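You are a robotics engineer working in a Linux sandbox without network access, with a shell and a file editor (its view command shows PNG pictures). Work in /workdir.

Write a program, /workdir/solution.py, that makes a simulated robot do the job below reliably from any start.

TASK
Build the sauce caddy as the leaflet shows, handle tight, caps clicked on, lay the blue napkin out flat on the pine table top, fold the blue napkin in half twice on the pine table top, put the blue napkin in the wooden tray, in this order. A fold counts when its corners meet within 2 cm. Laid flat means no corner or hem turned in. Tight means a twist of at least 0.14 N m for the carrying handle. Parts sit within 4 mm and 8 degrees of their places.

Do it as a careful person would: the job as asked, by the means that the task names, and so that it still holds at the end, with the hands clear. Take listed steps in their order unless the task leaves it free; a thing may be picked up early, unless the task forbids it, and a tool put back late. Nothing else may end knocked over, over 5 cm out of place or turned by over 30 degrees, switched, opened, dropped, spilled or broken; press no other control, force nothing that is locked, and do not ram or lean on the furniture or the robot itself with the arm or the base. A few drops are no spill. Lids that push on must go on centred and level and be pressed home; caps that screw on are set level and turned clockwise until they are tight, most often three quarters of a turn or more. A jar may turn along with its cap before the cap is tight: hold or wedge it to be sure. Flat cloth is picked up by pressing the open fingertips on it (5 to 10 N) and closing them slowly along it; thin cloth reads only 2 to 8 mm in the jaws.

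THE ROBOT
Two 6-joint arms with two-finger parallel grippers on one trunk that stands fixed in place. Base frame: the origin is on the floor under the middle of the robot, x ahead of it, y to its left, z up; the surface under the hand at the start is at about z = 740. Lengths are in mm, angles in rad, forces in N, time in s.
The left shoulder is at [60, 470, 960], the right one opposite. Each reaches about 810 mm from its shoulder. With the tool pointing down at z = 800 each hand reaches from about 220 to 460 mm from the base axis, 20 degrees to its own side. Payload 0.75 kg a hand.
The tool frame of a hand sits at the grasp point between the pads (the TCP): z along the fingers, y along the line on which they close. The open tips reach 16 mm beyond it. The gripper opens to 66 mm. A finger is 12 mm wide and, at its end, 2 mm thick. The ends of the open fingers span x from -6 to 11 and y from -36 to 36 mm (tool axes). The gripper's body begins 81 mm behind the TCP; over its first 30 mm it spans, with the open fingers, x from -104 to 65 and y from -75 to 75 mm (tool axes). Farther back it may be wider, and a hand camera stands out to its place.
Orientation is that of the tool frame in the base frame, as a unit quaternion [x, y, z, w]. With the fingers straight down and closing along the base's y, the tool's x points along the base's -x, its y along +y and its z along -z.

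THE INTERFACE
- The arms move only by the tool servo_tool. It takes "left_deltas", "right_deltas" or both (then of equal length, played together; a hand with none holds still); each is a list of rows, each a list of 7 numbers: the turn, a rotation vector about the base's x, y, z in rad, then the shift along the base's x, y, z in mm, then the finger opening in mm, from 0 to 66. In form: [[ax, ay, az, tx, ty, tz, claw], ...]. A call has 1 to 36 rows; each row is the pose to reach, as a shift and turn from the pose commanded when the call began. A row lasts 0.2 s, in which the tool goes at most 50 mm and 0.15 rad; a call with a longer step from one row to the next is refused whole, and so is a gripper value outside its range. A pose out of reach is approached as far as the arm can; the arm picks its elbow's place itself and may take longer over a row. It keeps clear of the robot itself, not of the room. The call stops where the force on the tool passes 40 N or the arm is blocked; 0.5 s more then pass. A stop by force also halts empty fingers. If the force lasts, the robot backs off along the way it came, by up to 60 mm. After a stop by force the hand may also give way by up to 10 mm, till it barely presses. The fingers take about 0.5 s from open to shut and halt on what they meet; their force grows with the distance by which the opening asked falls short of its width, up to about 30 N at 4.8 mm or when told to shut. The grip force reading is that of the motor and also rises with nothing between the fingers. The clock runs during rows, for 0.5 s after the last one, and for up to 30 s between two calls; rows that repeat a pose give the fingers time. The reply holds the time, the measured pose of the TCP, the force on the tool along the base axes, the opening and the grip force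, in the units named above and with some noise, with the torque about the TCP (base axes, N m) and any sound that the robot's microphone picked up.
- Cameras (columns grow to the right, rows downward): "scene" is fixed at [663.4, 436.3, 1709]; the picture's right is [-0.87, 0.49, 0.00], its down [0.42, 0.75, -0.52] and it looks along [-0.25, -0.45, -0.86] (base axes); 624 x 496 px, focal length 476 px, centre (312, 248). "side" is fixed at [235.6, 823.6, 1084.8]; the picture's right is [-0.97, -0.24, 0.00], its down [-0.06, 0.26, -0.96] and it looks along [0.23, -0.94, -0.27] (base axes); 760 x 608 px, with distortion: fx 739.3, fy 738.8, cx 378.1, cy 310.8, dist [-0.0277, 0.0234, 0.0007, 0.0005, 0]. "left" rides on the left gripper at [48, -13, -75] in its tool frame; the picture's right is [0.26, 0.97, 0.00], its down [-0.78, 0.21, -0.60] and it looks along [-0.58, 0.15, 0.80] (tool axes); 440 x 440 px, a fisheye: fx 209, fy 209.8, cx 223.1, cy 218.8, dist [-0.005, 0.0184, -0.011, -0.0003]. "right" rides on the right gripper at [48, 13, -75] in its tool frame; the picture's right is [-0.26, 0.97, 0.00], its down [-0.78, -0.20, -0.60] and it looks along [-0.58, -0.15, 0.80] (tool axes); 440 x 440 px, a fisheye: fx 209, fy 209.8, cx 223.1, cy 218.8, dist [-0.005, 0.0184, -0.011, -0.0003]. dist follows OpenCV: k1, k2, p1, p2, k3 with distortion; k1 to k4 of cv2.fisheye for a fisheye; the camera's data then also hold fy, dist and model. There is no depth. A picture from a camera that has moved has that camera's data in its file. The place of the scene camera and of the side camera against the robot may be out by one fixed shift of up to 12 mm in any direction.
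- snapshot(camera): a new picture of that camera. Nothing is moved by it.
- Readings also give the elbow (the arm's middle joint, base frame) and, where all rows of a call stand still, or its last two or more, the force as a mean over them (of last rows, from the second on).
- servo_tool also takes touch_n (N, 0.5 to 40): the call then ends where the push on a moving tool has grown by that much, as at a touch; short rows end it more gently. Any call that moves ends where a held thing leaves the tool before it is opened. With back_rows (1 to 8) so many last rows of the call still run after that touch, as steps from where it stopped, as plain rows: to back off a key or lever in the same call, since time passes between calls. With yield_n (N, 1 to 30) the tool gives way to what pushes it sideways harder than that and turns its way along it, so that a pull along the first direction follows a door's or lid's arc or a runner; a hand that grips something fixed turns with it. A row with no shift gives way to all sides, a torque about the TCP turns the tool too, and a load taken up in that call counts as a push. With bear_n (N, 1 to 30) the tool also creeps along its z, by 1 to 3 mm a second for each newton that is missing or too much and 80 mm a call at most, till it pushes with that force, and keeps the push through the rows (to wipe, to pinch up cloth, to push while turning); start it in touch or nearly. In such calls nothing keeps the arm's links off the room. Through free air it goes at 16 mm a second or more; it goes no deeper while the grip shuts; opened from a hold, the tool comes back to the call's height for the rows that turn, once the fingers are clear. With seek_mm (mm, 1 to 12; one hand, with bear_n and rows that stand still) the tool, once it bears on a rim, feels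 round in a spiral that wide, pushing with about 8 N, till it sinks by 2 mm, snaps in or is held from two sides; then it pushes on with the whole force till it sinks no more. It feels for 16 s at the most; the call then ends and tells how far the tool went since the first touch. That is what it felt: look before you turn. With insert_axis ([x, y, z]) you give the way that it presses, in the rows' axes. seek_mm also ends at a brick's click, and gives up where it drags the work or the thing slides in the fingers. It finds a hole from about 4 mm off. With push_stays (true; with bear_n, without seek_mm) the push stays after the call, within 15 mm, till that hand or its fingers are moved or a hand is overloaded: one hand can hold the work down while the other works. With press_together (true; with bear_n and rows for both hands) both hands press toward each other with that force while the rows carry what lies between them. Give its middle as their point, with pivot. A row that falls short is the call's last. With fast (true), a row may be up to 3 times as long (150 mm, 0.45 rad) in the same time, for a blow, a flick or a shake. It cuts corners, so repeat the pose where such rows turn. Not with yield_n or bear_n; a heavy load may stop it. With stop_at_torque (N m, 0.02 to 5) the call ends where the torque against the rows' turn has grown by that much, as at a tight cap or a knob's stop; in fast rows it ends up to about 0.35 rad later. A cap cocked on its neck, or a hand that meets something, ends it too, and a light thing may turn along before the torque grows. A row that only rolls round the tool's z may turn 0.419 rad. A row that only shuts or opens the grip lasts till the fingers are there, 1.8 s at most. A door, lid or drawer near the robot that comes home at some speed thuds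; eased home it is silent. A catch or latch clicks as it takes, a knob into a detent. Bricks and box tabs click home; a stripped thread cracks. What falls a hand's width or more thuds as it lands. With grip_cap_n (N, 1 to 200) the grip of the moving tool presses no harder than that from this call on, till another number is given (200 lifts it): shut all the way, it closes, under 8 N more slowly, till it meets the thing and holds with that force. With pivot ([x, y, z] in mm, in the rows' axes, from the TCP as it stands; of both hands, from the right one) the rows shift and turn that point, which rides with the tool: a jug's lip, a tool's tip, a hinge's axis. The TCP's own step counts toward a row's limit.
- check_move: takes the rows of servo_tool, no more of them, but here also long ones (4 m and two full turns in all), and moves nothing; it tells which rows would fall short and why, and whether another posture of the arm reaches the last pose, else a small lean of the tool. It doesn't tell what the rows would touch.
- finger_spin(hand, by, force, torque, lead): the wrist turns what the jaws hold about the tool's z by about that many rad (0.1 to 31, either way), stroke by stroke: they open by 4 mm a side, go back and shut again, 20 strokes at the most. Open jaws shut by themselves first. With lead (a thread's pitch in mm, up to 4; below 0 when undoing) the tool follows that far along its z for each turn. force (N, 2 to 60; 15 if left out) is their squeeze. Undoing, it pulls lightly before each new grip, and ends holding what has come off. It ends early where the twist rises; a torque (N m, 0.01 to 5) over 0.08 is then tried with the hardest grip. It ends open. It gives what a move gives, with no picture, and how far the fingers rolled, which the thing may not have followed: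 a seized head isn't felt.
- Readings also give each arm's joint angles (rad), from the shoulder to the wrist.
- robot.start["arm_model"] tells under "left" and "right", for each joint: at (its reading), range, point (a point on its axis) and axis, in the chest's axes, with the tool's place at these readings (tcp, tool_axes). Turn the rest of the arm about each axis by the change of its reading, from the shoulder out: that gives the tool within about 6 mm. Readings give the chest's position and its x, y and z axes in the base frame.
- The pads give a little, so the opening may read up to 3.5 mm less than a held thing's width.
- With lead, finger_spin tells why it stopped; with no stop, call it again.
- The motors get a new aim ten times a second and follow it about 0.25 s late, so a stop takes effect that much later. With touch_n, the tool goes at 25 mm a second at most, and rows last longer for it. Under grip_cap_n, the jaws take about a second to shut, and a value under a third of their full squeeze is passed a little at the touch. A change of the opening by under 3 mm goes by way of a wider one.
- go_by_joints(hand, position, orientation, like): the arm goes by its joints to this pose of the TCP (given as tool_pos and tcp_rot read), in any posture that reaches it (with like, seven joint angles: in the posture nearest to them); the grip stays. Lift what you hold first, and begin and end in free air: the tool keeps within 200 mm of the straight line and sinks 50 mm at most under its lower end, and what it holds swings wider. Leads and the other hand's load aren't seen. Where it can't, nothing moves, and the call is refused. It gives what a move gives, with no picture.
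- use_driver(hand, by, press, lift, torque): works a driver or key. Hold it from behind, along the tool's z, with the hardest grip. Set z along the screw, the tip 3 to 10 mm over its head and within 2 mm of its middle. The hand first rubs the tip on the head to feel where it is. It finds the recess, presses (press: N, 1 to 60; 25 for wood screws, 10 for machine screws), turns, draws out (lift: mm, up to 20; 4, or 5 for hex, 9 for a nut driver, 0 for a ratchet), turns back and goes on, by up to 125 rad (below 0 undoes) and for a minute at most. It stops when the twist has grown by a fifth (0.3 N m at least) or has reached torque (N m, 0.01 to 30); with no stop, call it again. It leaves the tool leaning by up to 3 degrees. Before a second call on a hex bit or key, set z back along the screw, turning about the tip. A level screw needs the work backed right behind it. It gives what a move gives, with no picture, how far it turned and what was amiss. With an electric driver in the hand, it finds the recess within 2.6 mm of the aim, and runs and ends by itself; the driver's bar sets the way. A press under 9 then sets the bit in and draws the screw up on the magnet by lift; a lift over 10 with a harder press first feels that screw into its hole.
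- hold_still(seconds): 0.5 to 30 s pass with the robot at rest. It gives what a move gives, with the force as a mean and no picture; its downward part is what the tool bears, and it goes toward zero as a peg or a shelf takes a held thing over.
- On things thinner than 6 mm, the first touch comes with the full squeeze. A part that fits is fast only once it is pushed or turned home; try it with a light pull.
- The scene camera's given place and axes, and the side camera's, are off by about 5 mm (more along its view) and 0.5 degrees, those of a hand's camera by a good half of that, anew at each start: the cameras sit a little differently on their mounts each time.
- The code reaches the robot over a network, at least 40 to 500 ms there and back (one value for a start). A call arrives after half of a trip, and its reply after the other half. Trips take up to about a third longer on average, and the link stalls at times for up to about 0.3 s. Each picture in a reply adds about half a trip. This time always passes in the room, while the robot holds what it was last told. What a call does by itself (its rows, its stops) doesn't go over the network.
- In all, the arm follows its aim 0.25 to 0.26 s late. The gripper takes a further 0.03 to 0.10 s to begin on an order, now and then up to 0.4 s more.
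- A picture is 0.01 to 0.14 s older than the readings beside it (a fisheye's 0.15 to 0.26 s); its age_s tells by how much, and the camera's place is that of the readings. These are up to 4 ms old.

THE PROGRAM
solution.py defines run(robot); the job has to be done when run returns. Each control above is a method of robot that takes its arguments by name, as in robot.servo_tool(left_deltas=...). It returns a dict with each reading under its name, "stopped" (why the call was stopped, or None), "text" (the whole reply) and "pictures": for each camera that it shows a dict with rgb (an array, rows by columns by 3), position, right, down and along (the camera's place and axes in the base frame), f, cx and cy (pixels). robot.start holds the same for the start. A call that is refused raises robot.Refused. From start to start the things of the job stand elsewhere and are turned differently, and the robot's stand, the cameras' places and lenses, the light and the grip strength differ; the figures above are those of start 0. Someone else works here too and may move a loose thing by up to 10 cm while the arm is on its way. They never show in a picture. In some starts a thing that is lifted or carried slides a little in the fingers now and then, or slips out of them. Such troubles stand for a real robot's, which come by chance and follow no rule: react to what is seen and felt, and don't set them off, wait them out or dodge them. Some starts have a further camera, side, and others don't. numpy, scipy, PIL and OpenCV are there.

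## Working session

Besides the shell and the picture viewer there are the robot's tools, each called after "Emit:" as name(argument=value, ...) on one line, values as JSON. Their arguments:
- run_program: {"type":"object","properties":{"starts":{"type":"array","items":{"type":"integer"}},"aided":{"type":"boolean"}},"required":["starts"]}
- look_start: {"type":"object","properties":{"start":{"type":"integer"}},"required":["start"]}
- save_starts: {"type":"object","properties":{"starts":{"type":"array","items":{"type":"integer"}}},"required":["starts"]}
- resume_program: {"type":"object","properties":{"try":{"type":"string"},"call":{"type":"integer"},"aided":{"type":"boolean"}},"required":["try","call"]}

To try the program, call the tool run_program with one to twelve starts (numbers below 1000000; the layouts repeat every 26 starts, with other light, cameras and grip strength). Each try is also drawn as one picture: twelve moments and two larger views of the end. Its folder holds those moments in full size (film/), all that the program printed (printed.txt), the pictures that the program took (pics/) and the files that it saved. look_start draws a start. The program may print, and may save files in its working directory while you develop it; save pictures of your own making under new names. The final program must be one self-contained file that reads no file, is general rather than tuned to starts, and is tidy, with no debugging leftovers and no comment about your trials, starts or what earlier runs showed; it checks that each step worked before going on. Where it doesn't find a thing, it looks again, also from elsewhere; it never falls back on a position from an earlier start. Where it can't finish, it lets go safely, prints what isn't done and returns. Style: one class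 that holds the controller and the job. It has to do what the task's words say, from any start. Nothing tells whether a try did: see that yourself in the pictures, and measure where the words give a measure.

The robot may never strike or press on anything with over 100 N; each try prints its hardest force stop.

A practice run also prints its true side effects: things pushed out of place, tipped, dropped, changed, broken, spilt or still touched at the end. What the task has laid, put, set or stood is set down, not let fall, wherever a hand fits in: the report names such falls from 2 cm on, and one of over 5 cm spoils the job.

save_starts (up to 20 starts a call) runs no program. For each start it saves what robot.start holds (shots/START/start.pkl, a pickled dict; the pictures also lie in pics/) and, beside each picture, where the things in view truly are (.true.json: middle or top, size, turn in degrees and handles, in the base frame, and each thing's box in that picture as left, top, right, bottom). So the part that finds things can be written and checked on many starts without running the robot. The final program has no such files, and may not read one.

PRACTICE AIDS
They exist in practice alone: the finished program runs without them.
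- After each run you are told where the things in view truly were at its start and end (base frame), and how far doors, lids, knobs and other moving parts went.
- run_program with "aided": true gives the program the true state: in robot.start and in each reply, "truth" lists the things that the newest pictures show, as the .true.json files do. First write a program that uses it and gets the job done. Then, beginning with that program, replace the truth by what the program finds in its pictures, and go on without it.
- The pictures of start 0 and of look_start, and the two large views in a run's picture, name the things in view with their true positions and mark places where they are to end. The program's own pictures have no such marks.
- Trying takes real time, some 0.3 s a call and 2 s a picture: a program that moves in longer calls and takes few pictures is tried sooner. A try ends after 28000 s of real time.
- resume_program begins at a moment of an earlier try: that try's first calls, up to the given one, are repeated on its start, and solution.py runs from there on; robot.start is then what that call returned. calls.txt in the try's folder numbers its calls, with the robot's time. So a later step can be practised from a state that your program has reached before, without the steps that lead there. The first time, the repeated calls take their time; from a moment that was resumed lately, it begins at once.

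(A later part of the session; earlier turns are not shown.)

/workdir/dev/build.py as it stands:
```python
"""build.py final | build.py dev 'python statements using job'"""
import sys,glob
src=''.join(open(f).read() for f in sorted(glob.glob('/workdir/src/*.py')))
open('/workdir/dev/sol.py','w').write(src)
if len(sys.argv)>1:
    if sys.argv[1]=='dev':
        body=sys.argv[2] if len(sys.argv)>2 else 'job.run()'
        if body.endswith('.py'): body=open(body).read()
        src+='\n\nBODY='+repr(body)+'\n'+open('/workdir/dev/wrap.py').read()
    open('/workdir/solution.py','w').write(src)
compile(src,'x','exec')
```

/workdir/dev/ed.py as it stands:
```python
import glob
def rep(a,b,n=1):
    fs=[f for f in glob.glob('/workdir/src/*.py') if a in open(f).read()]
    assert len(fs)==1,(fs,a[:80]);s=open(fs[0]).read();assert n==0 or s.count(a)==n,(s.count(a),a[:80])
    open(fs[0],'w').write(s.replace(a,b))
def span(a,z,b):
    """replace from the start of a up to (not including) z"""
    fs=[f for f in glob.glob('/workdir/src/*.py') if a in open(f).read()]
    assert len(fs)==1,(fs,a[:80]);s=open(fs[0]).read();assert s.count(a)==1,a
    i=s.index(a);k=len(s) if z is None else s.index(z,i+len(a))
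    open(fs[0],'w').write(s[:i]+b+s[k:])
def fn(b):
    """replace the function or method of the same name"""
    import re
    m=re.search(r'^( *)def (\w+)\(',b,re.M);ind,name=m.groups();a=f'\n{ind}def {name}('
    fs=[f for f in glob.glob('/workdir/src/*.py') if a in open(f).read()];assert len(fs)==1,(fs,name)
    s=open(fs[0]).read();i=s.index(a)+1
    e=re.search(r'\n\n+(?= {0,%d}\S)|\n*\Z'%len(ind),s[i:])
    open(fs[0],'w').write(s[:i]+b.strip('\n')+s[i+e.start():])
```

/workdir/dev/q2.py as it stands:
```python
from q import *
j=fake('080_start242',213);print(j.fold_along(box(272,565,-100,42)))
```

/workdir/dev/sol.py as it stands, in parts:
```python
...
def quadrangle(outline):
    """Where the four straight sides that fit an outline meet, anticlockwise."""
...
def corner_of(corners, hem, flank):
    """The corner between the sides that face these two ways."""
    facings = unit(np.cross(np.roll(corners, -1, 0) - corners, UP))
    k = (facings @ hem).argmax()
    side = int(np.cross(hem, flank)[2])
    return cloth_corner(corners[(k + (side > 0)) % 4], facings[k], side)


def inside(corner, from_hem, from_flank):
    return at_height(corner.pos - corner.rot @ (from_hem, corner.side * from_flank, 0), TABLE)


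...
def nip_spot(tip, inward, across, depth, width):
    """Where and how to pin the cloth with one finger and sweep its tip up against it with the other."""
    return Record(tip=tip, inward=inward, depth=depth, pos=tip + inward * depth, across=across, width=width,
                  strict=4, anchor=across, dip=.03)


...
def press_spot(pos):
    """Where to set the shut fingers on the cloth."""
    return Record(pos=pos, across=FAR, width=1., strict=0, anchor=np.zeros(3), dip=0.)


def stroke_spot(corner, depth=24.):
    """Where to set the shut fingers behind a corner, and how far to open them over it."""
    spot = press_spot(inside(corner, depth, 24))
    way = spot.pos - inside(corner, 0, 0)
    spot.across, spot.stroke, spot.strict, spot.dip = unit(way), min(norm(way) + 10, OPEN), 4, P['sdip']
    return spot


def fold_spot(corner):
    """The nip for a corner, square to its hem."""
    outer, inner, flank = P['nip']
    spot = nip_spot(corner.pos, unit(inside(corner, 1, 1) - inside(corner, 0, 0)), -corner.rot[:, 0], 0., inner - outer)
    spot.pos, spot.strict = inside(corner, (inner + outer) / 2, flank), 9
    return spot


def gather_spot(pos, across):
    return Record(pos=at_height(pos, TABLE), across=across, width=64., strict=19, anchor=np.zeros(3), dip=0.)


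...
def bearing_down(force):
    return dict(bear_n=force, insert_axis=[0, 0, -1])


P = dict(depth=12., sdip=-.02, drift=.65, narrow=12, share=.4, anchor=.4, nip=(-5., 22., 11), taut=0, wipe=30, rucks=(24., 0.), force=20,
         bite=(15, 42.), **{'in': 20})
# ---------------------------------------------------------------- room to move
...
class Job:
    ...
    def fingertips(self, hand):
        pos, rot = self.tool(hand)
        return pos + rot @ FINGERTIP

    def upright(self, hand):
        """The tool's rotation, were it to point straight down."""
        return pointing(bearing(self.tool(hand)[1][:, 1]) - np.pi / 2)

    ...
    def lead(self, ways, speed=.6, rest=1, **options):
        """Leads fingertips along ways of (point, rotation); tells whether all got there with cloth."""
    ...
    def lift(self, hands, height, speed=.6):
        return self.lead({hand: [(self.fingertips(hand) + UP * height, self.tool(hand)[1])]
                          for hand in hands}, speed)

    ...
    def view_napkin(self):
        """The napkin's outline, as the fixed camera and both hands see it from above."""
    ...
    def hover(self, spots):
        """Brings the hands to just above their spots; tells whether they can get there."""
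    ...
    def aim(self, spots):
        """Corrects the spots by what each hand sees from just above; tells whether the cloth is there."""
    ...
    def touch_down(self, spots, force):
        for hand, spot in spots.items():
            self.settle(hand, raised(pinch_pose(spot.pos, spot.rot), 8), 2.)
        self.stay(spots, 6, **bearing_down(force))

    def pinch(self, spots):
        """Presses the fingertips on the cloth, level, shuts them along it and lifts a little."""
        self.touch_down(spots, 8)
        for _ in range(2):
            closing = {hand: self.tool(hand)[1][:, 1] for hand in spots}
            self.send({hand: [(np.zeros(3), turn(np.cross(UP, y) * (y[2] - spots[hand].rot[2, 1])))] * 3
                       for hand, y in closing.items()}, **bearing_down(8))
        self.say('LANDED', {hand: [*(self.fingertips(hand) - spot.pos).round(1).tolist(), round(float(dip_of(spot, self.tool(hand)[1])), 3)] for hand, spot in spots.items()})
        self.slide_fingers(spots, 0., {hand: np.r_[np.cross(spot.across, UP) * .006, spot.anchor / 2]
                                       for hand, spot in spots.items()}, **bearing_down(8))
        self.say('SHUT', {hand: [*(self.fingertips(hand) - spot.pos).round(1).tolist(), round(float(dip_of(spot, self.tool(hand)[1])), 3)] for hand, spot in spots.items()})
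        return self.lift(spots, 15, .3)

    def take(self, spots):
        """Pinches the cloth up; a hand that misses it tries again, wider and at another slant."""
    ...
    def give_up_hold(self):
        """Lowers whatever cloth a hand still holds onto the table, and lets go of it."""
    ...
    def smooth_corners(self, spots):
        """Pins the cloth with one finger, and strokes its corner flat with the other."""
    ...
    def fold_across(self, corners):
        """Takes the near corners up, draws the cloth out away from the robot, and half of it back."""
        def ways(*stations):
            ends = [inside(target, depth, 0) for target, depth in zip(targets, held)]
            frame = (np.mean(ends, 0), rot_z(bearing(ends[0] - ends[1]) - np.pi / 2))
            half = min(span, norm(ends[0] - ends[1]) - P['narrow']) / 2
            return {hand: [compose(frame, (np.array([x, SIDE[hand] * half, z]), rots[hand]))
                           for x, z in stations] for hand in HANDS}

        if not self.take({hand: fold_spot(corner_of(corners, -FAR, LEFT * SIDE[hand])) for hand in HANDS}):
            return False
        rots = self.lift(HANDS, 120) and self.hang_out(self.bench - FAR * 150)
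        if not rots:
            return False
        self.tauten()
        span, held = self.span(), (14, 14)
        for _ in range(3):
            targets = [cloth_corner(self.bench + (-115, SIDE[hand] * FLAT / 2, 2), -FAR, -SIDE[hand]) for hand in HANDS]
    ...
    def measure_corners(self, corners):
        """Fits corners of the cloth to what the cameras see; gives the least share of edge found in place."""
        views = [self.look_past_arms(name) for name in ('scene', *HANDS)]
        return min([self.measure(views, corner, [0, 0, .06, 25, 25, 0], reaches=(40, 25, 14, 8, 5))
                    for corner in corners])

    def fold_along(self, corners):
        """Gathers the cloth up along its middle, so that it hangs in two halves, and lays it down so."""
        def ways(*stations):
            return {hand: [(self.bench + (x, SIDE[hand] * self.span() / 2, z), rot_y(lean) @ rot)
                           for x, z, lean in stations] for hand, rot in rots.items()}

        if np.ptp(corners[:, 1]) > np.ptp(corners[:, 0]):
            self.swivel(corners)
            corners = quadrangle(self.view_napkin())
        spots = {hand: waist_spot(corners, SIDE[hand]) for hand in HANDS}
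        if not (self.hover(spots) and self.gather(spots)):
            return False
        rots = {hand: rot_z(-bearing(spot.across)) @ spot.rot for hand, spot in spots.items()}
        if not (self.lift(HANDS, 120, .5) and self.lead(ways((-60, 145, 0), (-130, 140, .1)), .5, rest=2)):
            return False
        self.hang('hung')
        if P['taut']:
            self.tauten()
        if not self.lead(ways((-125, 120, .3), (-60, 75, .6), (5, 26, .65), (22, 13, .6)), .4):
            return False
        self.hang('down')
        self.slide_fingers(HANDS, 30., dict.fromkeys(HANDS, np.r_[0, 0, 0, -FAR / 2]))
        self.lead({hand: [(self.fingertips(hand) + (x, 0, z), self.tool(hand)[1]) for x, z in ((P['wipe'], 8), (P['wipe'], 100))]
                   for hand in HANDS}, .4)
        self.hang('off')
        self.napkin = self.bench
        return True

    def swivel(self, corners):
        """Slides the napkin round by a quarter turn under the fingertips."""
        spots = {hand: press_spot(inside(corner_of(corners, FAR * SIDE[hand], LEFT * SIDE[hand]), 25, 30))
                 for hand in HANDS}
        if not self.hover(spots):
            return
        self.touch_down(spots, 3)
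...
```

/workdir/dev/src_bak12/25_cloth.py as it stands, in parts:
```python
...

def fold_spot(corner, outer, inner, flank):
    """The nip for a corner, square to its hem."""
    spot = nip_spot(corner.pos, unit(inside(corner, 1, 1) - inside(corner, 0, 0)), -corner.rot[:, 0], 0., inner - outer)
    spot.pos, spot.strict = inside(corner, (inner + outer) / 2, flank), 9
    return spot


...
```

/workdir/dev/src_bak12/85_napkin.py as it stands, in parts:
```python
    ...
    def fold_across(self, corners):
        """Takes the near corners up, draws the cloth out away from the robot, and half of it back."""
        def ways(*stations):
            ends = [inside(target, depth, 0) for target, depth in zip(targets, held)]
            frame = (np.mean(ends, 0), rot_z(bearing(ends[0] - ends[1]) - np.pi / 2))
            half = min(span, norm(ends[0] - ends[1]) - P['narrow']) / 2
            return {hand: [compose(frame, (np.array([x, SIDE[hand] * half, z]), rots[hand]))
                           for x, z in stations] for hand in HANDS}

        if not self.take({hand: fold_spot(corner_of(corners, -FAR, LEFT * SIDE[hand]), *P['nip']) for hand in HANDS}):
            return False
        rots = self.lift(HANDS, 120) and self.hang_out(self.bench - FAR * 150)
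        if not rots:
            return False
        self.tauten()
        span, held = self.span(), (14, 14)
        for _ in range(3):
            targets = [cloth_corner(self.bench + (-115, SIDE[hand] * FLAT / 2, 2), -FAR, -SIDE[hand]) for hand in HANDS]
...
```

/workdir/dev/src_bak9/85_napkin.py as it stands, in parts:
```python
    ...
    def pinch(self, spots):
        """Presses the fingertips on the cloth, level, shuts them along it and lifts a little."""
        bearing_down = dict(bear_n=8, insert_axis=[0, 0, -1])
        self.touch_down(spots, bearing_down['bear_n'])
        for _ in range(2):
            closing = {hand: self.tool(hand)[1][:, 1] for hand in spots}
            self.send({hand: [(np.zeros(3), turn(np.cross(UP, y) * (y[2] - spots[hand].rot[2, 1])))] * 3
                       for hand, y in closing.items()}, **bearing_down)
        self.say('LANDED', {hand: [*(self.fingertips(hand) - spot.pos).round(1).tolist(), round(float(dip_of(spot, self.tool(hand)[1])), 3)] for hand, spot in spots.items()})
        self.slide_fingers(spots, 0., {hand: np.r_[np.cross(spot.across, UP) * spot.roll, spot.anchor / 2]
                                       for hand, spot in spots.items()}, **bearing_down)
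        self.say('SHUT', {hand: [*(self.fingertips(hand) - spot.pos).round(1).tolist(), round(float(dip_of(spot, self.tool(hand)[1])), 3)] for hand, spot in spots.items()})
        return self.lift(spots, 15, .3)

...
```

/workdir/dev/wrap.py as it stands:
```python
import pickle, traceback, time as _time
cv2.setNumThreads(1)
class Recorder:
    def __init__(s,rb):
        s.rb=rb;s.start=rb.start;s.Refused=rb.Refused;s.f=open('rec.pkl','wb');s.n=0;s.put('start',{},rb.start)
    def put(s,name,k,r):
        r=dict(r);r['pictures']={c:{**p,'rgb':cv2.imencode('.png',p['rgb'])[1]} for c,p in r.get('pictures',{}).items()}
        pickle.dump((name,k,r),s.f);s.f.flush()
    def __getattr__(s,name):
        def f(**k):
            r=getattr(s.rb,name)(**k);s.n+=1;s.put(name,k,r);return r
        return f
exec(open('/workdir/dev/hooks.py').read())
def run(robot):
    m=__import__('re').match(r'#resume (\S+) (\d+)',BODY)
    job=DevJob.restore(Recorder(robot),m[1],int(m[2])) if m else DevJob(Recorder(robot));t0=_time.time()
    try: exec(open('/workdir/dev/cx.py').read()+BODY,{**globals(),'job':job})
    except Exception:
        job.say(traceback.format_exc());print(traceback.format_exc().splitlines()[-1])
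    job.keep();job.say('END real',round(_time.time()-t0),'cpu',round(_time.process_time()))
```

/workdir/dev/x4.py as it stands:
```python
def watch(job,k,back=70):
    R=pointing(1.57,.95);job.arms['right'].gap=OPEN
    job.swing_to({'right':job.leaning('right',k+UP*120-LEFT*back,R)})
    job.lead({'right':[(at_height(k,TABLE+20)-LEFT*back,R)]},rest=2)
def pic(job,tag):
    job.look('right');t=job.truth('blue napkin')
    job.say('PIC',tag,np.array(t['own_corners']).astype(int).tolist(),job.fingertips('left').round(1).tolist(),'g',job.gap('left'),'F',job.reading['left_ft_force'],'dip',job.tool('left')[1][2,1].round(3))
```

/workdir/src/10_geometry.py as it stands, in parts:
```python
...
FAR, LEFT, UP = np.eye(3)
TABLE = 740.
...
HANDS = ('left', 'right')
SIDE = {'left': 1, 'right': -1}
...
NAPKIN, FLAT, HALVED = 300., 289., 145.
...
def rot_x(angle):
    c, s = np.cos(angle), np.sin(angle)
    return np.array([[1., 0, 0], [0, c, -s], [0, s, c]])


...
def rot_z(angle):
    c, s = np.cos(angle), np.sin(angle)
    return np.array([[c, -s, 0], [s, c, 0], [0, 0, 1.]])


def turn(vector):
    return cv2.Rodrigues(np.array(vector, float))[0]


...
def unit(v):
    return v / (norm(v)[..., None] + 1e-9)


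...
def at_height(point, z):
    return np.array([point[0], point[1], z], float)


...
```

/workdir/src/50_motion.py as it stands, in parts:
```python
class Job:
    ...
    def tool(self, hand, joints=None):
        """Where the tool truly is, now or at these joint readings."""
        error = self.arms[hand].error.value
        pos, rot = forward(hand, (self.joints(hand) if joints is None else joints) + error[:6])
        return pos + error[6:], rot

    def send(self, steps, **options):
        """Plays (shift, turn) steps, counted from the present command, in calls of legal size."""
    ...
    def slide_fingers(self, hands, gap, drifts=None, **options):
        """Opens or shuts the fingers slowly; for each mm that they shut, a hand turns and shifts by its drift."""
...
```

```bash
cd /workdir/dev; cat >> x4.py <<'E'
def level(job,spots,F=8):
    for _ in range(2):
        job.send({h:[(np.zeros(3),turn(np.cross(UP,job.tool(h)[1][:,1])*(job.tool(h)[1][2,1]-s.rot[2,1])))]*3 for h,s in spots.items()},**bearing_down(F))
E
cat > t.py <<'E'
#resume 080_start242 213
exec(open('/workdir/dev/x4.py').read())
c=np.array([[272,-89,742],[562,-104,742],[574,35,742],[276,45,742.]])
K=corner_of(c,-FAR,-LEFT);spots={'left':fold_spot(K,-7.,27.,13)};s=spots['left'];s.dip=.02
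job.hover(spots);job.aim(spots);watch(job,K.pos+FAR*12,50)
job.touch_down(spots,8);level(job,spots)
pic(job,'landed')
for g in(20,12,6,0):
    job.slide_fingers(spots,float(g),{'left':np.r_[np.cross(s.across,UP)*.001,s.anchor/2]},**bearing_down(8));pic(job,'g%d'%g)
job.lift(spots,45,.3);pic(job,'up45')
p,R=job.fingertips('left'),job.tool('left')[1]
job.lead({'left':[(at_height(p,TABLE+8),R)]},.3);pic(job,'down')
job.slide_fingers(spots,40.)
job.lift(spots,40,.3);pic(job,'off')
job.lift(HANDS,100)
K=corner_of(c,FAR,-LEFT);w=unit(inside(K,1,1)-inside(K,0,0));spots={'right':nip_spot(K.pos,w,w,15.,40.)};s=spots['right'];s.dip=.02
job.hover(spots);job.aim(spots);job.touch_down(spots,8);level(job,spots);job.hang('landed')
job.slide_fingers(spots,0.,{'right':np.r_[np.cross(s.across,UP)*.001,s.anchor/2]},**bearing_down(8));job.hang('shut')
job.lift(spots,60,.3);job.hang('up')
E
python3 build.py dev t.py; sed -i 's/^a=cv2.imread.*/a=cv2.imread("..\/v\/a.png");T=[cv2.resize(cv2.imread(f)[45:-45,45:-45],(240,240)) for f in sorted(glob.glob("..\/runs\/0$1_start*\/top_*.png"))][-(a.shape[0]\/\/240):]/; s/^T+=.*/T+=[0*a[:240,:240]]*(a.shape[0]\/\/240-len(T));cv2.imwrite("..\/v\/a.png",np.hstack([a,np.vstack(T)]))/; s/runs\/0\$1/runs\/$(printf %03d $1)/g' ff
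```

```text
(no output)
```

Emit:
resume_program(try="080_start242", call=213, aided=true)

```text
start 242: the program ran to its end; ended at 523 s after 0 calls; force stops 0; side effects: none; picture: runs/084_start242/film.png
truly, at the start (base frame, mm): sauce caddy middle [387.0, 189.0, 760.0], turned 14.0 degrees; red squeeze bottle middle [521.0, 262.0, 787.0], turned -5.0 degrees; yellow squeeze bottle middle [565.0, 385.0, 787.0], turned -21.0 degrees; green squeeze bottle middle [473.0, 333.0, 787.0], turned -176.0 degrees; salt shaker middle [587.0, -340.0, 778.0], turned 22.0 degrees; carrying handle middle [523.0, -261.0, 811.0], turned -173.0 degrees; red nozzle cap middle [544.0, 456.0, 756.0], turned 23.0 degrees; yellow nozzle cap middle [427.0, 426.0, 756.0], turned -20.0 degrees; green nozzle cap middle [573.0, -16.0, 756.0], turned -116.0 degrees; blue napkin middle [447.0, -52.0, 761.0], its own corners [[450.0, -18.0, 741.0], [419.0, -131.0, 742.0], [411.0, -1.0, 741.0], [507.0, 41.0, 740.0]], 19% lying open; pine table top top [590.0, 0.0, 740.0], turned 90.0 degrees; tray top [377.0, -354.0, 745.0], turned -91.0 degrees; wooden tray middle [377.0, -354.0, 751.0], turned -91.0 degrees
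truly, at the end (base frame, mm): sauce caddy middle [364.0, 274.0, 760.0], turned 13.0 degrees; red squeeze bottle middle [521.0, 262.0, 787.0], turned -5.0 degrees; yellow squeeze bottle middle [565.0, 385.0, 787.0], turned -21.0 degrees; green squeeze bottle middle [473.0, 333.0, 787.0], turned -176.0 degrees; salt shaker middle [587.0, -340.0, 778.0], turned 22.0 degrees; carrying handle middle [434.0, -613.0, 811.0], turned 142.0 degrees; red nozzle cap middle [544.0, 456.0, 756.0], turned 23.0 degrees; yellow nozzle cap middle [427.0, 426.0, 756.0], turned -20.0 degrees; green nozzle cap middle [621.0, 36.0, 756.0], turned -101.0 degrees; blue napkin middle [420.0, -26.0, 742.0], its own corners [[560.0, -107.0, 742.0], [562.0, -104.0, 742.0], [272.0, -89.0, 747.0], [271.0, -89.0, 741.0]], 50% lying open; pine table top top [590.0, 0.0, 740.0], turned 90.0 degrees; tray top [377.0, -354.0, 745.0], turned -91.0 degrees; wooden tray middle [377.0, -354.0, 751.0], turned -91.0 degrees; leaflet middle [765.0, 45.0, 873.0], turned -82.0 degrees
TypeError: fold_spot() takes 1 positional argument but 4 were given
```

```bash
cd /workdir/dev; grep -v PIC ../runs/084_start242/log.txt | cut -c1-220; python3 pc.py 84
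```

```text
213 t522 Traceback (most recent call last):
  File "solution.py", line 2372, in run
    try: exec(open('/workdir/dev/cx.py').read()+BODY,{**globals(),'job':job})
         ~~~~^^^^^^^^^^^^^^^^^^^^^^^^^^^^^^^^^^^^^^^^^^^^^^^^^^^^^^^^^^^^^^^^
  File "<string>", line 5, in <module>
TypeError: fold_spot() takes 1 positional argument but 4 were given

213 t522 END real 0 cpu 0Traceback (most recent call last):
  File "/workdir/dev/pc.py", line 16, in <module>
    ims+=[0*ims[0]]*(-len(ims)%4)
            ~~~^^^
IndexError: list index out of range
```

View /workdir/v/a.png

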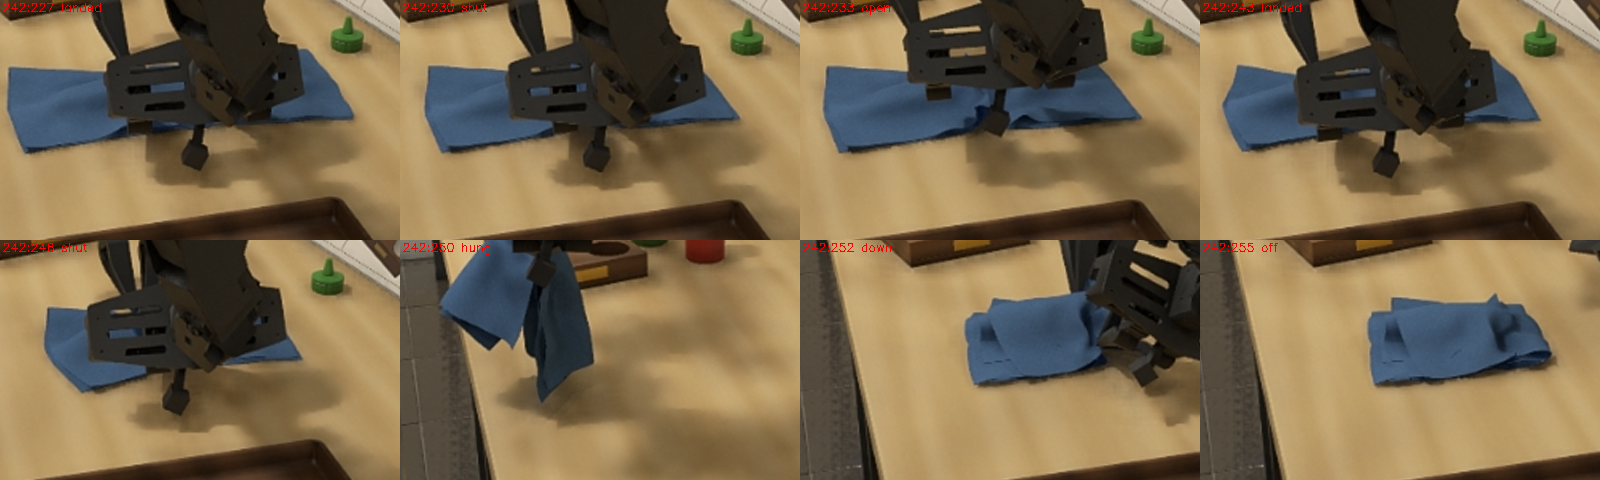

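```bash
cd /workdir/dev; python3 - <<'E'
from ed import *
rep('''def fold_spot(corner):''','''def fold_spot(corner, outer, inner, flank):''')
rep('''    outer, inner, flank = P['nip']\n''','')
rep("fold_spot(corner_of(corners, -FAR, LEFT * SIDE[hand]))","fold_spot(corner_of(corners, -FAR, LEFT * SIDE[hand]), *P['nip'])")
E
python3 build.py dev t.py
```

```text
(no output)
```

Emit:
resume_program(try="080_start242", call=213, aided=true)

```text
start 242: the program ran to its end; ended at 609 s after 43 calls; force stops 0; side effects: sc napkin is still touched; picture: runs/085_start242/film.png
truly, at the start (base frame, mm): sauce caddy middle [387.0, 189.0, 760.0], turned 14.0 degrees; red squeeze bottle middle [521.0, 262.0, 787.0], turned -5.0 degrees; yellow squeeze bottle middle [565.0, 385.0, 787.0], turned -21.0 degrees; green squeeze bottle middle [473.0, 333.0, 787.0], turned -176.0 degrees; salt shaker middle [587.0, -340.0, 778.0], turned 22.0 degrees; carrying handle middle [523.0, -261.0, 811.0], turned -173.0 degrees; red nozzle cap middle [544.0, 456.0, 756.0], turned 23.0 degrees; yellow nozzle cap middle [427.0, 426.0, 756.0], turned -20.0 degrees; green nozzle cap middle [573.0, -16.0, 756.0], turned -116.0 degrees; blue napkin middle [447.0, -52.0, 761.0], its own corners [[450.0, -18.0, 741.0], [419.0, -131.0, 742.0], [411.0, -1.0, 741.0], [507.0, 41.0, 740.0]], 19% lying open; pine table top top [590.0, 0.0, 740.0], turned 90.0 degrees; tray top [377.0, -354.0, 745.0], turned -91.0 degrees; wooden tray middle [377.0, -354.0, 751.0], turned -91.0 degrees
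truly, at the end (base frame, mm): sauce caddy middle [364.0, 274.0, 760.0], turned 13.0 degrees; red squeeze bottle middle [521.0, 262.0, 787.0], turned -5.0 degrees; yellow squeeze bottle middle [565.0, 385.0, 787.0], turned -21.0 degrees; green squeeze bottle middle [473.0, 333.0, 787.0], turned -176.0 degrees; salt shaker middle [587.0, -340.0, 778.0], turned 22.0 degrees; carrying handle middle [434.0, -613.0, 811.0], turned 142.0 degrees; red nozzle cap middle [544.0, 456.0, 756.0], turned 23.0 degrees; yellow nozzle cap middle [427.0, 426.0, 756.0], turned -20.0 degrees; green nozzle cap middle [621.0, 36.0, 756.0], turned -101.0 degrees; blue napkin middle [425.0, -36.0, 747.0], its own corners [[541.0, -79.0, 791.0], [545.0, -76.0, 796.0], [291.0, -100.0, 756.0], [279.0, -106.0, 743.0]], 49% lying open; pine table top top [590.0, 0.0, 740.0], turned 90.0 degrees; tray top [377.0, -354.0, 745.0], turned -91.0 degrees; leaflet middle [765.0, 45.0, 873.0], turned -82.0 degrees; wooden tray middle [377.0, -354.0, 751.0], turned -91.0 degrees
```

```bash
cd /workdir/dev; grep -v PIC ../runs/085_start242/log.txt | cut -c1-220; python3 pc.py 85
```

```text
213 t522 > hover ({left:rec})
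216 t533 = hover True gaps 34.0 65.9
217 t533 AIM left [-0.6  0.2  0. ] -0.3 dip 0.02 34.0 0.0
222 t548   settle 3 [-0.5  0.5 -0.4] [ 0.1 -0.1 -0.1]
231 t562   < servo_tool {'bear_n': 8} STOP ['stopped in row 4 (left hand): the held thing left the tool']
243 t580   < servo_tool {} STOP ['stopped in row 5 (left hand): the arm was blocked']
243 t580 > hover ({right:rec})
246 t593 = hover True gaps 40.3 40.3
247 t593 AIM right [ 2.5 -2.8  0. ] -3.7 dip 0.02 40.0 15.0
248 t595   settle 1 [-0.3  1.2  1.7] [ 0.  -0.1  0. ]
252 t600 HANG landed [[564, -103, 741], [567, -99, 745], [287, -97, 754], [273, -102, 742]] [('10', 6), ('32', 19)] tips [ 280.  602. 1025.] [556. -92. 744.] span 798.7 Fy 0.1 -0.8 g 40.3 40.3
254 t605 HANG shut [[548, -79, 743], [552, -76, 749], [291, -100, 756], [279, -107, 743]] [('10', 8), ('32', 19)] tips [ 280.  602. 1025.] [550. -81. 744.] span 786.6 Fy 0.5 -1.9 g 40.3 2.0
256 t608 HANG up [[541, -79, 791], [545, -76, 796], [291, -100, 756], [279, -106, 743]] [('10', 7), ('32', 19)] tips [ 280.  602. 1026.] [542. -81. 792.] span 768.1 Fy 0.7 0.0 g 40.3 1.9
256 t608 END real 170 cpu 1
226 t554 PIC landed [[560,-107,742],[562,-104,742],[274,-91,750],[272,-91,741]] [282.5,-77.6,741.2] g 33.9 F [-2.0,3.7,8.1] dip 0.018
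228 t557 PIC g20 [[560,-107,742],[562,-104,742],[285,-85,757],[277,-89,741]] [287.6,-78.7,741.3] g 25.0 F [-3.5,2.9,9.4] dip 0.026
230 t560 PIC g12 [[561,-106,742],[563,-103,742],[296,-90,753],[281,-88,741]] [292.7,-79.3,741.3] g 12.3 F [-3.9,4.8,9.8] dip 0.034
233 t563 PIC g6 [[561,-106,742],[563,-102,742],[297,-92,755],[290,-94,741]] [296.9,-83.0,741.6] g 5.8 F [-0.9,3.5,5.1] dip 0.049
235 t566 PIC g0 [[562,-105,742],[564,-102,742],[295,-96,755],[296,-97,741]] [298.3,-85.8,741.8] g 1.9 F [-2.3,4.0,9.1] dip 0.051
237 t569 PIC up45 [[562,-105,742],[564,-102,742],[294,-87,771],[275,-97,747]] [296.6,-77.1,758.0] g 1.7 F [2.5,-6.3,-7.8] dip 0.04
239 t571 PIC down [[562,-105,742],[564,-102,742],[296,-90,769],[274,-98,747]] [298.9,-80.4,756.5] g 1.7 F [0.7,-3.2,-2.7] dip 0.05
242 t577 PIC off [[562,-105,742],[564,-102,742],[287,-96,754],[273,-102,742]] [294.7,-68.7,765.0] g 40.3 F [3.3,-9.3,-12.9] dip 0.02
```

View /workdir/v/a.png

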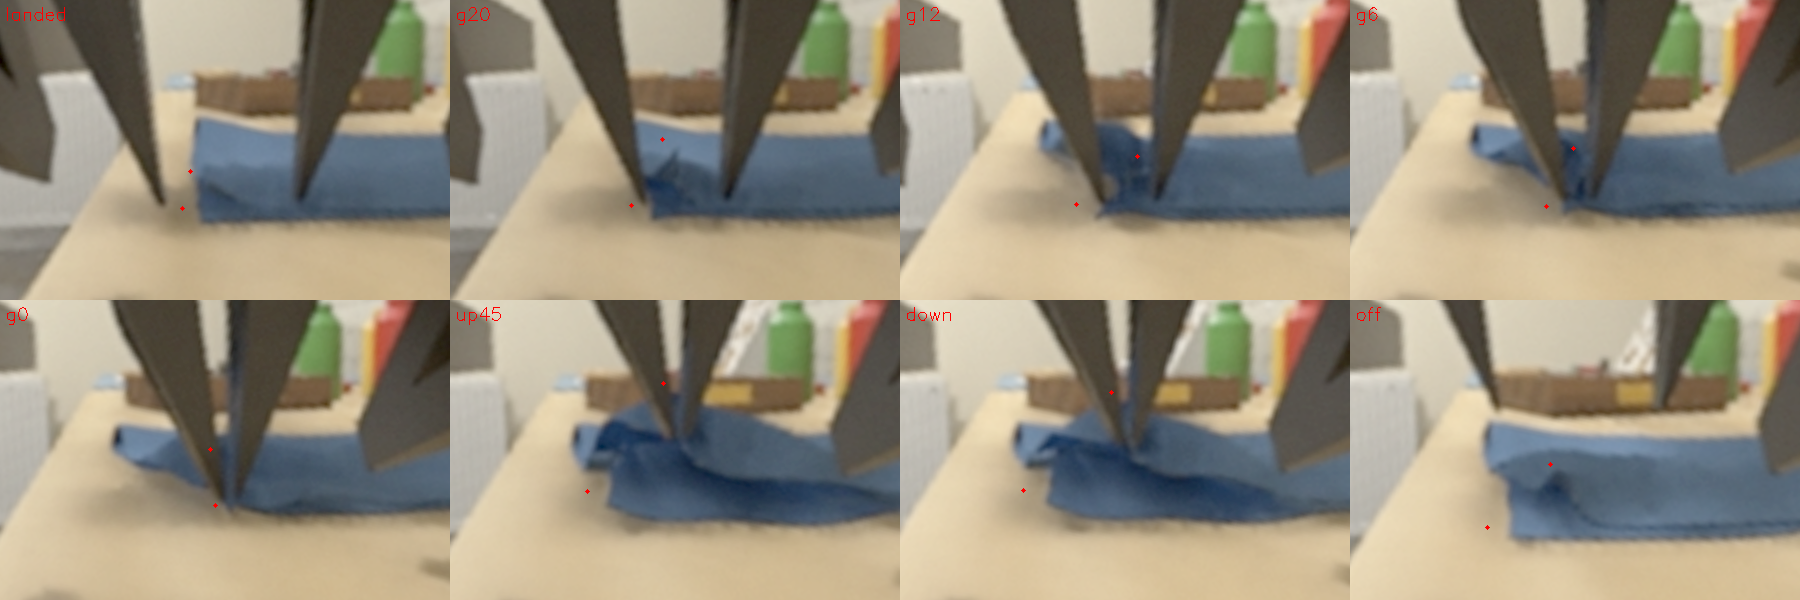

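```bash
cd /workdir/dev; cp -r ../src src_bak13; python3 - <<'E'
from ed import *
fn('''
    def fold_along(self, corners):
        """Takes the strip's far end up, with both its layers, and turns it over onto the near end."""
        def ways(*stations):
            ends = {hand: inside(targets[hand], P['aim'], P['aim']) for hand in HANDS}
            ends['left'] = ends['right'] + unit(ends['left'] - ends['right']) * self.span()
            return {hand: [(at_height(start + (ends[hand] - start) * share, TABLE + z),
                            spots[hand].rot @ rot_z(SIDE[hand] * P['spin'] * min(1, 1.3 * share)))
                           for share, z in stations] for hand, start in starts.items()}

        if np.ptp(corners[:, 1]) > np.ptp(corners[:, 0]):
            self.swivel(corners)
            corners = quadrangle(self.view_napkin())
        spots = {hand: bite_spot(corner_of(corners, FAR, LEFT * SIDE[hand]), *P['bite']) for hand in HANDS}
        targets = {hand: corner_of(corners, -FAR, LEFT * SIDE[hand]) for hand in HANDS}
        if not self.take(spots):
            return False
        self.hang('held')
        starts = {hand: self.fingertips(hand) for hand in HANDS}
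        if not self.lead(ways((.08, 50), (.25, 90), (.5, 108)), .4, rest=2):
            return False
        self.hang('up')
        self.measure_corners(list(targets.values()))
        if not (self.lead(ways((.7, 88), (.9, 48), (.98, 24)), .35, rest=2) and self.lead(ways((1, P['z'])), .3)):
            return False
        self.hang('down')
        self.slide_fingers(HANDS, P['open'])
        self.hang('open')
        self.lift(HANDS, 100, .3)
        self.hang('off')
        self.napkin = corners.mean(0) - FAR * HALVED / 2
        self.smooth_corners({hand: stroke_spot(target, P['sdepth'], P['sdepth']) for hand, target in targets.items()})
        return True
''')
rep('''def gather_spot(''','''def bite_spot(corner, outer, inner):
    """The nip for a corner, along its diagonal."""
    inward = unit(inside(corner, 1, 1) - inside(corner, 0, 0))
    spot = nip_spot(corner.pos, inward, inward, (inner + outer) / 2, inner - outer)
    spot.dip, spot.roll = .02, .001
    return spot


def gather_spot(''')
rep("anchor=across, dip=.03)","anchor=across, dip=.03, roll=.006)")
rep("np.cross(spot.across, UP) * .006","np.cross(spot.across, UP) * spot.roll")
rep("def stroke_spot(corner, depth=24.):","def stroke_spot(corner, depth=24., flank=24.):")
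rep("press_spot(inside(corner, depth, 24))","press_spot(inside(corner, depth, flank))")
rep("bite=(15, 42.),","bite=(-5, 35.), aim=25, z=12, open=30., spin=1.2, sdepth=38,")
E
python3 build.py; python3 q2.py
cat > t.py <<'E'
#resume 080_start242 213
exec(open('/workdir/dev/x4.py').read())
c=np.array([[272,-89,742],[562,-104,742],[574,35,742],[276,45,742.]])
job.say('STEP fold_along');r=job.fold_along(c);job.give_up_hold();job.view_napkin()
E
python3 build.py dev t.py
```

```text
held [537.  16. 755.] [541. -74. 765.] [ 0.3  -0.38 -0.87] [ 0.31  0.38 -0.87] apart 15.0 clear [array([39.]), array([48.])]
False
```

```bash
cd /workdir/dev; python3 - <<'E'
from ed import *
rep('''spots[hand].rot @ rot_z(SIDE[hand] * P['spin'] * min(1, 1.3 * share)))''','''rot_x(-SIDE[hand] * P['lean']) @ rot_z(-SIDE[hand] * P['spin'] * min(1, 1.3 * share)) @ rots[hand])''')
rep('''        starts = {hand: self.fingertips(hand) for hand in HANDS}
''','''        starts = {hand: self.fingertips(hand) for hand in HANDS}
        rots = {hand: self.upright(hand) for hand in HANDS}
''')
rep('''        self.smooth_corners({hand: stroke_spot(target, P['sdepth'], P['sdepth']) for hand, target in targets.items()})
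''','''        for hand, target in targets.items():
            self.smooth_corners({hand: stroke_spot(target, P['sdepth'], P['sdepth'])})
''')
rep("spin=1.2,","spin=1.2, lean=.6,")
E
python3 build.py dev t.py; python3 q2.py; grep -n "def hand_spheres" -A16 ../src/*.py
```

```text
held [537.  16. 755.] [541. -74. 765.] [ 0.3  -0.38 -0.87] [ 0.31  0.38 -0.87] apart 15.0 clear [array([39.]), array([48.])]
up [415.  17. 843.] [417. -76. 842.] [ 0.02 -0.56 -0.83] [ 0.02  0.55 -0.83] apart 16.0 clear [array([124.]), array([124.])]
down [301.  20. 764.] [299. -72. 761.] [ 0.01 -0.58 -0.81] [ 0.01  0.58 -0.82] apart 38.0 clear [array([41.]), array([38.])]
open [301.  20. 764.] [299. -72. 761.] [ 0.01 -0.58 -0.81] [ 0.01  0.58 -0.82] apart 38.0 clear [array([41.]), array([38.])]
off [301.  18. 868.] [299. -72. 863.] [ 0.01 -0.59 -0.81] [ 0.01  0.58 -0.81] apart 39.0 clear [array([118.]), array([115.])]
smoothed [285.  33. 823.] [ 284. -604. 1038.] [-0. -0. -1.] [ 0.02  0.01 -1.  ] apart 476.0 clear [array([99.]), array([203.])]
smoothed [ 281.  604. 1030.] [283. -89. 825.] [ 0.01 -0.03 -1.  ] [-0. -0. -1.] apart 512.0 clear [array([223.]), array([99.])]
True
../src/30_room.py:3:def hand_spheres(hand, gap):
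../src/30_room.py-4-    """Spheres (x, y, z, radius) that cover the gripper, in the tool frame."""
../src/30_room.py-5-    spheres = [(-12, 0, -112, 34), (-75, 0, -116, 28), (-97, 0, -116, 28), (0, 0, -150, 42),
../src/30_room.py-6-               (0, 0, -200, 45), (53, -13 * SIDE[hand], -84, 17), (20, 0, -92, 16)]
../src/30_room.py-7-    spheres += [(x, y * half, -90, 19) for x, half in ((0, 62), (-22, 40)) for y in np.linspace(-1, 1, 7)]
../src/30_room.py-8-    for z, y, radius, xs in ((12, 1, 4, (0, 7)), (0, 4.5, 5, (-3, 3, 8)), (-14, 8.5, 7, (-6, 8)),
../src/30_room.py-9-                             (-29, 14, 11, (-9, 12)), (-48, 17, 13, (-13, 16)), (-66, 17, 13, (-14, 14))):
../src/30_room.py-10-        spheres += [(x, side * (gap / 2 + y), z, radius) for x in xs for side in (-1, 1)]
../src/30_room.py-11-    return np.array(spheres, float)
../src/30_room.py-12-
../src/30_room.py-13-
../src/30_room.py-14-def thing_spheres(thing):
../src/30_room.py-15-    if thing.kind == 'caddy':
../src/30_room.py-16-        return np.c_[grid(UP * 22, 50, 50, 25), np.full(25, 22)]
../src/30_room.py-17-    return np.array([(0, 0, z, radius) for radius, low, high in CYLINDERS[thing.kind]
../src/30_room.py-18-                     for z in np.linspace(low + radius, max(low + radius, high - radius / 2), 4)])
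../src/30_room.py-19-
```

Emit:
resume_program(try="080_start242", call=213, aided=true)

```text
start 242: the program ran to its end; ended at 632 s after 47 calls; force stops 0; side effects: none; picture: runs/086_start242/film.png
truly, at the start (base frame, mm): sauce caddy middle [387.0, 189.0, 760.0], turned 14.0 degrees; red squeeze bottle middle [521.0, 262.0, 787.0], turned -5.0 degrees; yellow squeeze bottle middle [565.0, 385.0, 787.0], turned -21.0 degrees; green squeeze bottle middle [473.0, 333.0, 787.0], turned -176.0 degrees; salt shaker middle [587.0, -340.0, 778.0], turned 22.0 degrees; carrying handle middle [523.0, -261.0, 811.0], turned -173.0 degrees; red nozzle cap middle [544.0, 456.0, 756.0], turned 23.0 degrees; yellow nozzle cap middle [427.0, 426.0, 756.0], turned -20.0 degrees; green nozzle cap middle [573.0, -16.0, 756.0], turned -116.0 degrees; blue napkin middle [447.0, -52.0, 761.0], its own corners [[450.0, -18.0, 741.0], [419.0, -131.0, 742.0], [411.0, -1.0, 741.0], [507.0, 41.0, 740.0]], 19% lying open; pine table top top [590.0, 0.0, 740.0], turned 90.0 degrees; tray top [377.0, -354.0, 745.0], turned -91.0 degrees; wooden tray middle [377.0, -354.0, 751.0], turned -91.0 degrees
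truly, at the end (base frame, mm): sauce caddy middle [364.0, 274.0, 760.0], turned 13.0 degrees; red squeeze bottle middle [521.0, 262.0, 787.0], turned -5.0 degrees; yellow squeeze bottle middle [565.0, 385.0, 787.0], turned -21.0 degrees; green squeeze bottle middle [473.0, 333.0, 787.0], turned -176.0 degrees; salt shaker middle [587.0, -340.0, 778.0], turned 22.0 degrees; carrying handle middle [434.0, -613.0, 811.0], turned 142.0 degrees; red nozzle cap middle [544.0, 456.0, 756.0], turned 23.0 degrees; yellow nozzle cap middle [427.0, 426.0, 756.0], turned -20.0 degrees; green nozzle cap middle [621.0, 36.0, 756.0], turned -101.0 degrees; blue napkin middle [286.0, -16.0, 741.0], its own corners [[208.0, -48.0, 724.0], [207.0, -40.0, 727.0], [207.0, -39.0, 708.0], [219.0, -41.0, 702.0]], 26% lying open; pine table top top [590.0, 0.0, 740.0], turned 90.0 degrees; tray top [377.0, -354.0, 745.0], turned -91.0 degrees; wooden tray middle [377.0, -354.0, 751.0], turned -91.0 degrees
```

```bash
cd /workdir/dev; MM=260 ./ff 86
```

```text
213 t522 STEP fold_along
216 t528 AIM left [0. 1.9 0. ] -1.3 dip 0.02 40.0 15.0
217 t528 AIM right [ 1.7 -3.6 0. ] -3.8 dip 0.02 40.0 15.0
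224 t541 LANDED {'left': [6.3,-4.6,2.9,0.017],'right': [7.8,4.4,1.9,0.022]}
225 t545 SHUT {'left': [0.4,-13.6,3.0,0.052],'right': [0.6,16.4,2.5,0.055]}
227 t547 HANG held [[547,-79,752],[548,-80,751],[280,-83,747],[280,-83,741]] [('10',2),('32',6)] tips [553. 15. 745.] [549. -81. 744.] span 95.2 Fy -3.2 3.9 g 9.6 2.2
229 t554 HANG up [[418,-77,843],[418,-75,842],[272,-79,747],[273,-80,741]] [('10',2),('32',6)] tips [420. 23. 838.] [418. -75. 835.] span 98.0 Fy -4.0 1.8 g 9.2 1.9
232 t554 measure corner [289.5 58.1 742. ] d [13.5 13.1 0. ] axis [-0. 0.] share 0.59 
232 t554 measure corner [272.4 -85. 742. ] d [ 0.4 4. -0. ] axis [ 0. -0.] share 0.82 
235 t563 HANG down [[297,-65,761],[297,-63,760],[268,-78,748],[270,-80,741]] [('10',2),('20',34),('21',35),('30',37),('31',37),('32',8)] tips [312. 35. 751.] [299. -64. 752.] span 99.6 Fy 0.4 -0.1 g 9
237 t567 HANG open [[302,-62,766],[295,-69,766],[267,-78,747],[269,-80,741]] [('10',10),('20',43),('21',35),('30',45),('31',38),('32',7)] tips [312. 36. 750.] [299. -63. 750.] span 99.7 Fy -0.6 -0.2 g
239 t571 HANG off [[286,-79,753],[280,-74,754],[267,-79,745],[269,-80,741]] [('10',8),('20',21),('21',17),('30',21),('31',18),('32',5)] tips [311. 33. 850.] [296. -63. 849.] span 97.9 Fy -0.2 0.0 g 30
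247 t594 HANG smoothed [[232,-25,753],[232,-21,752],[219,-22,741],[222,-23,735]] [('10',4),('20',18),('21',17),('30',21),('31',20),('32',7)] tips [301. 51. 816.] [ 288. -598. 1048.] span 688.7 Fy -0.3
255 t622 HANG smoothed [[208,-48,724],[207,-40,727],[207,-39,708],[219,-41,702]] [('10',9),('20',18),('21',19),('30',26),('31',28),('32',14)] tips [ 282. 598. 1046.] [280. -79. 815.] span 715.7 Fy 1.3
260 t630 NAP view [[208,-48,724],[207,-40,727],[207,-39,708],[219,-41,702]] open 26 757.0 [('10',9),('20',18),('21',19),('30',26),('31',28),('32',14)]
```

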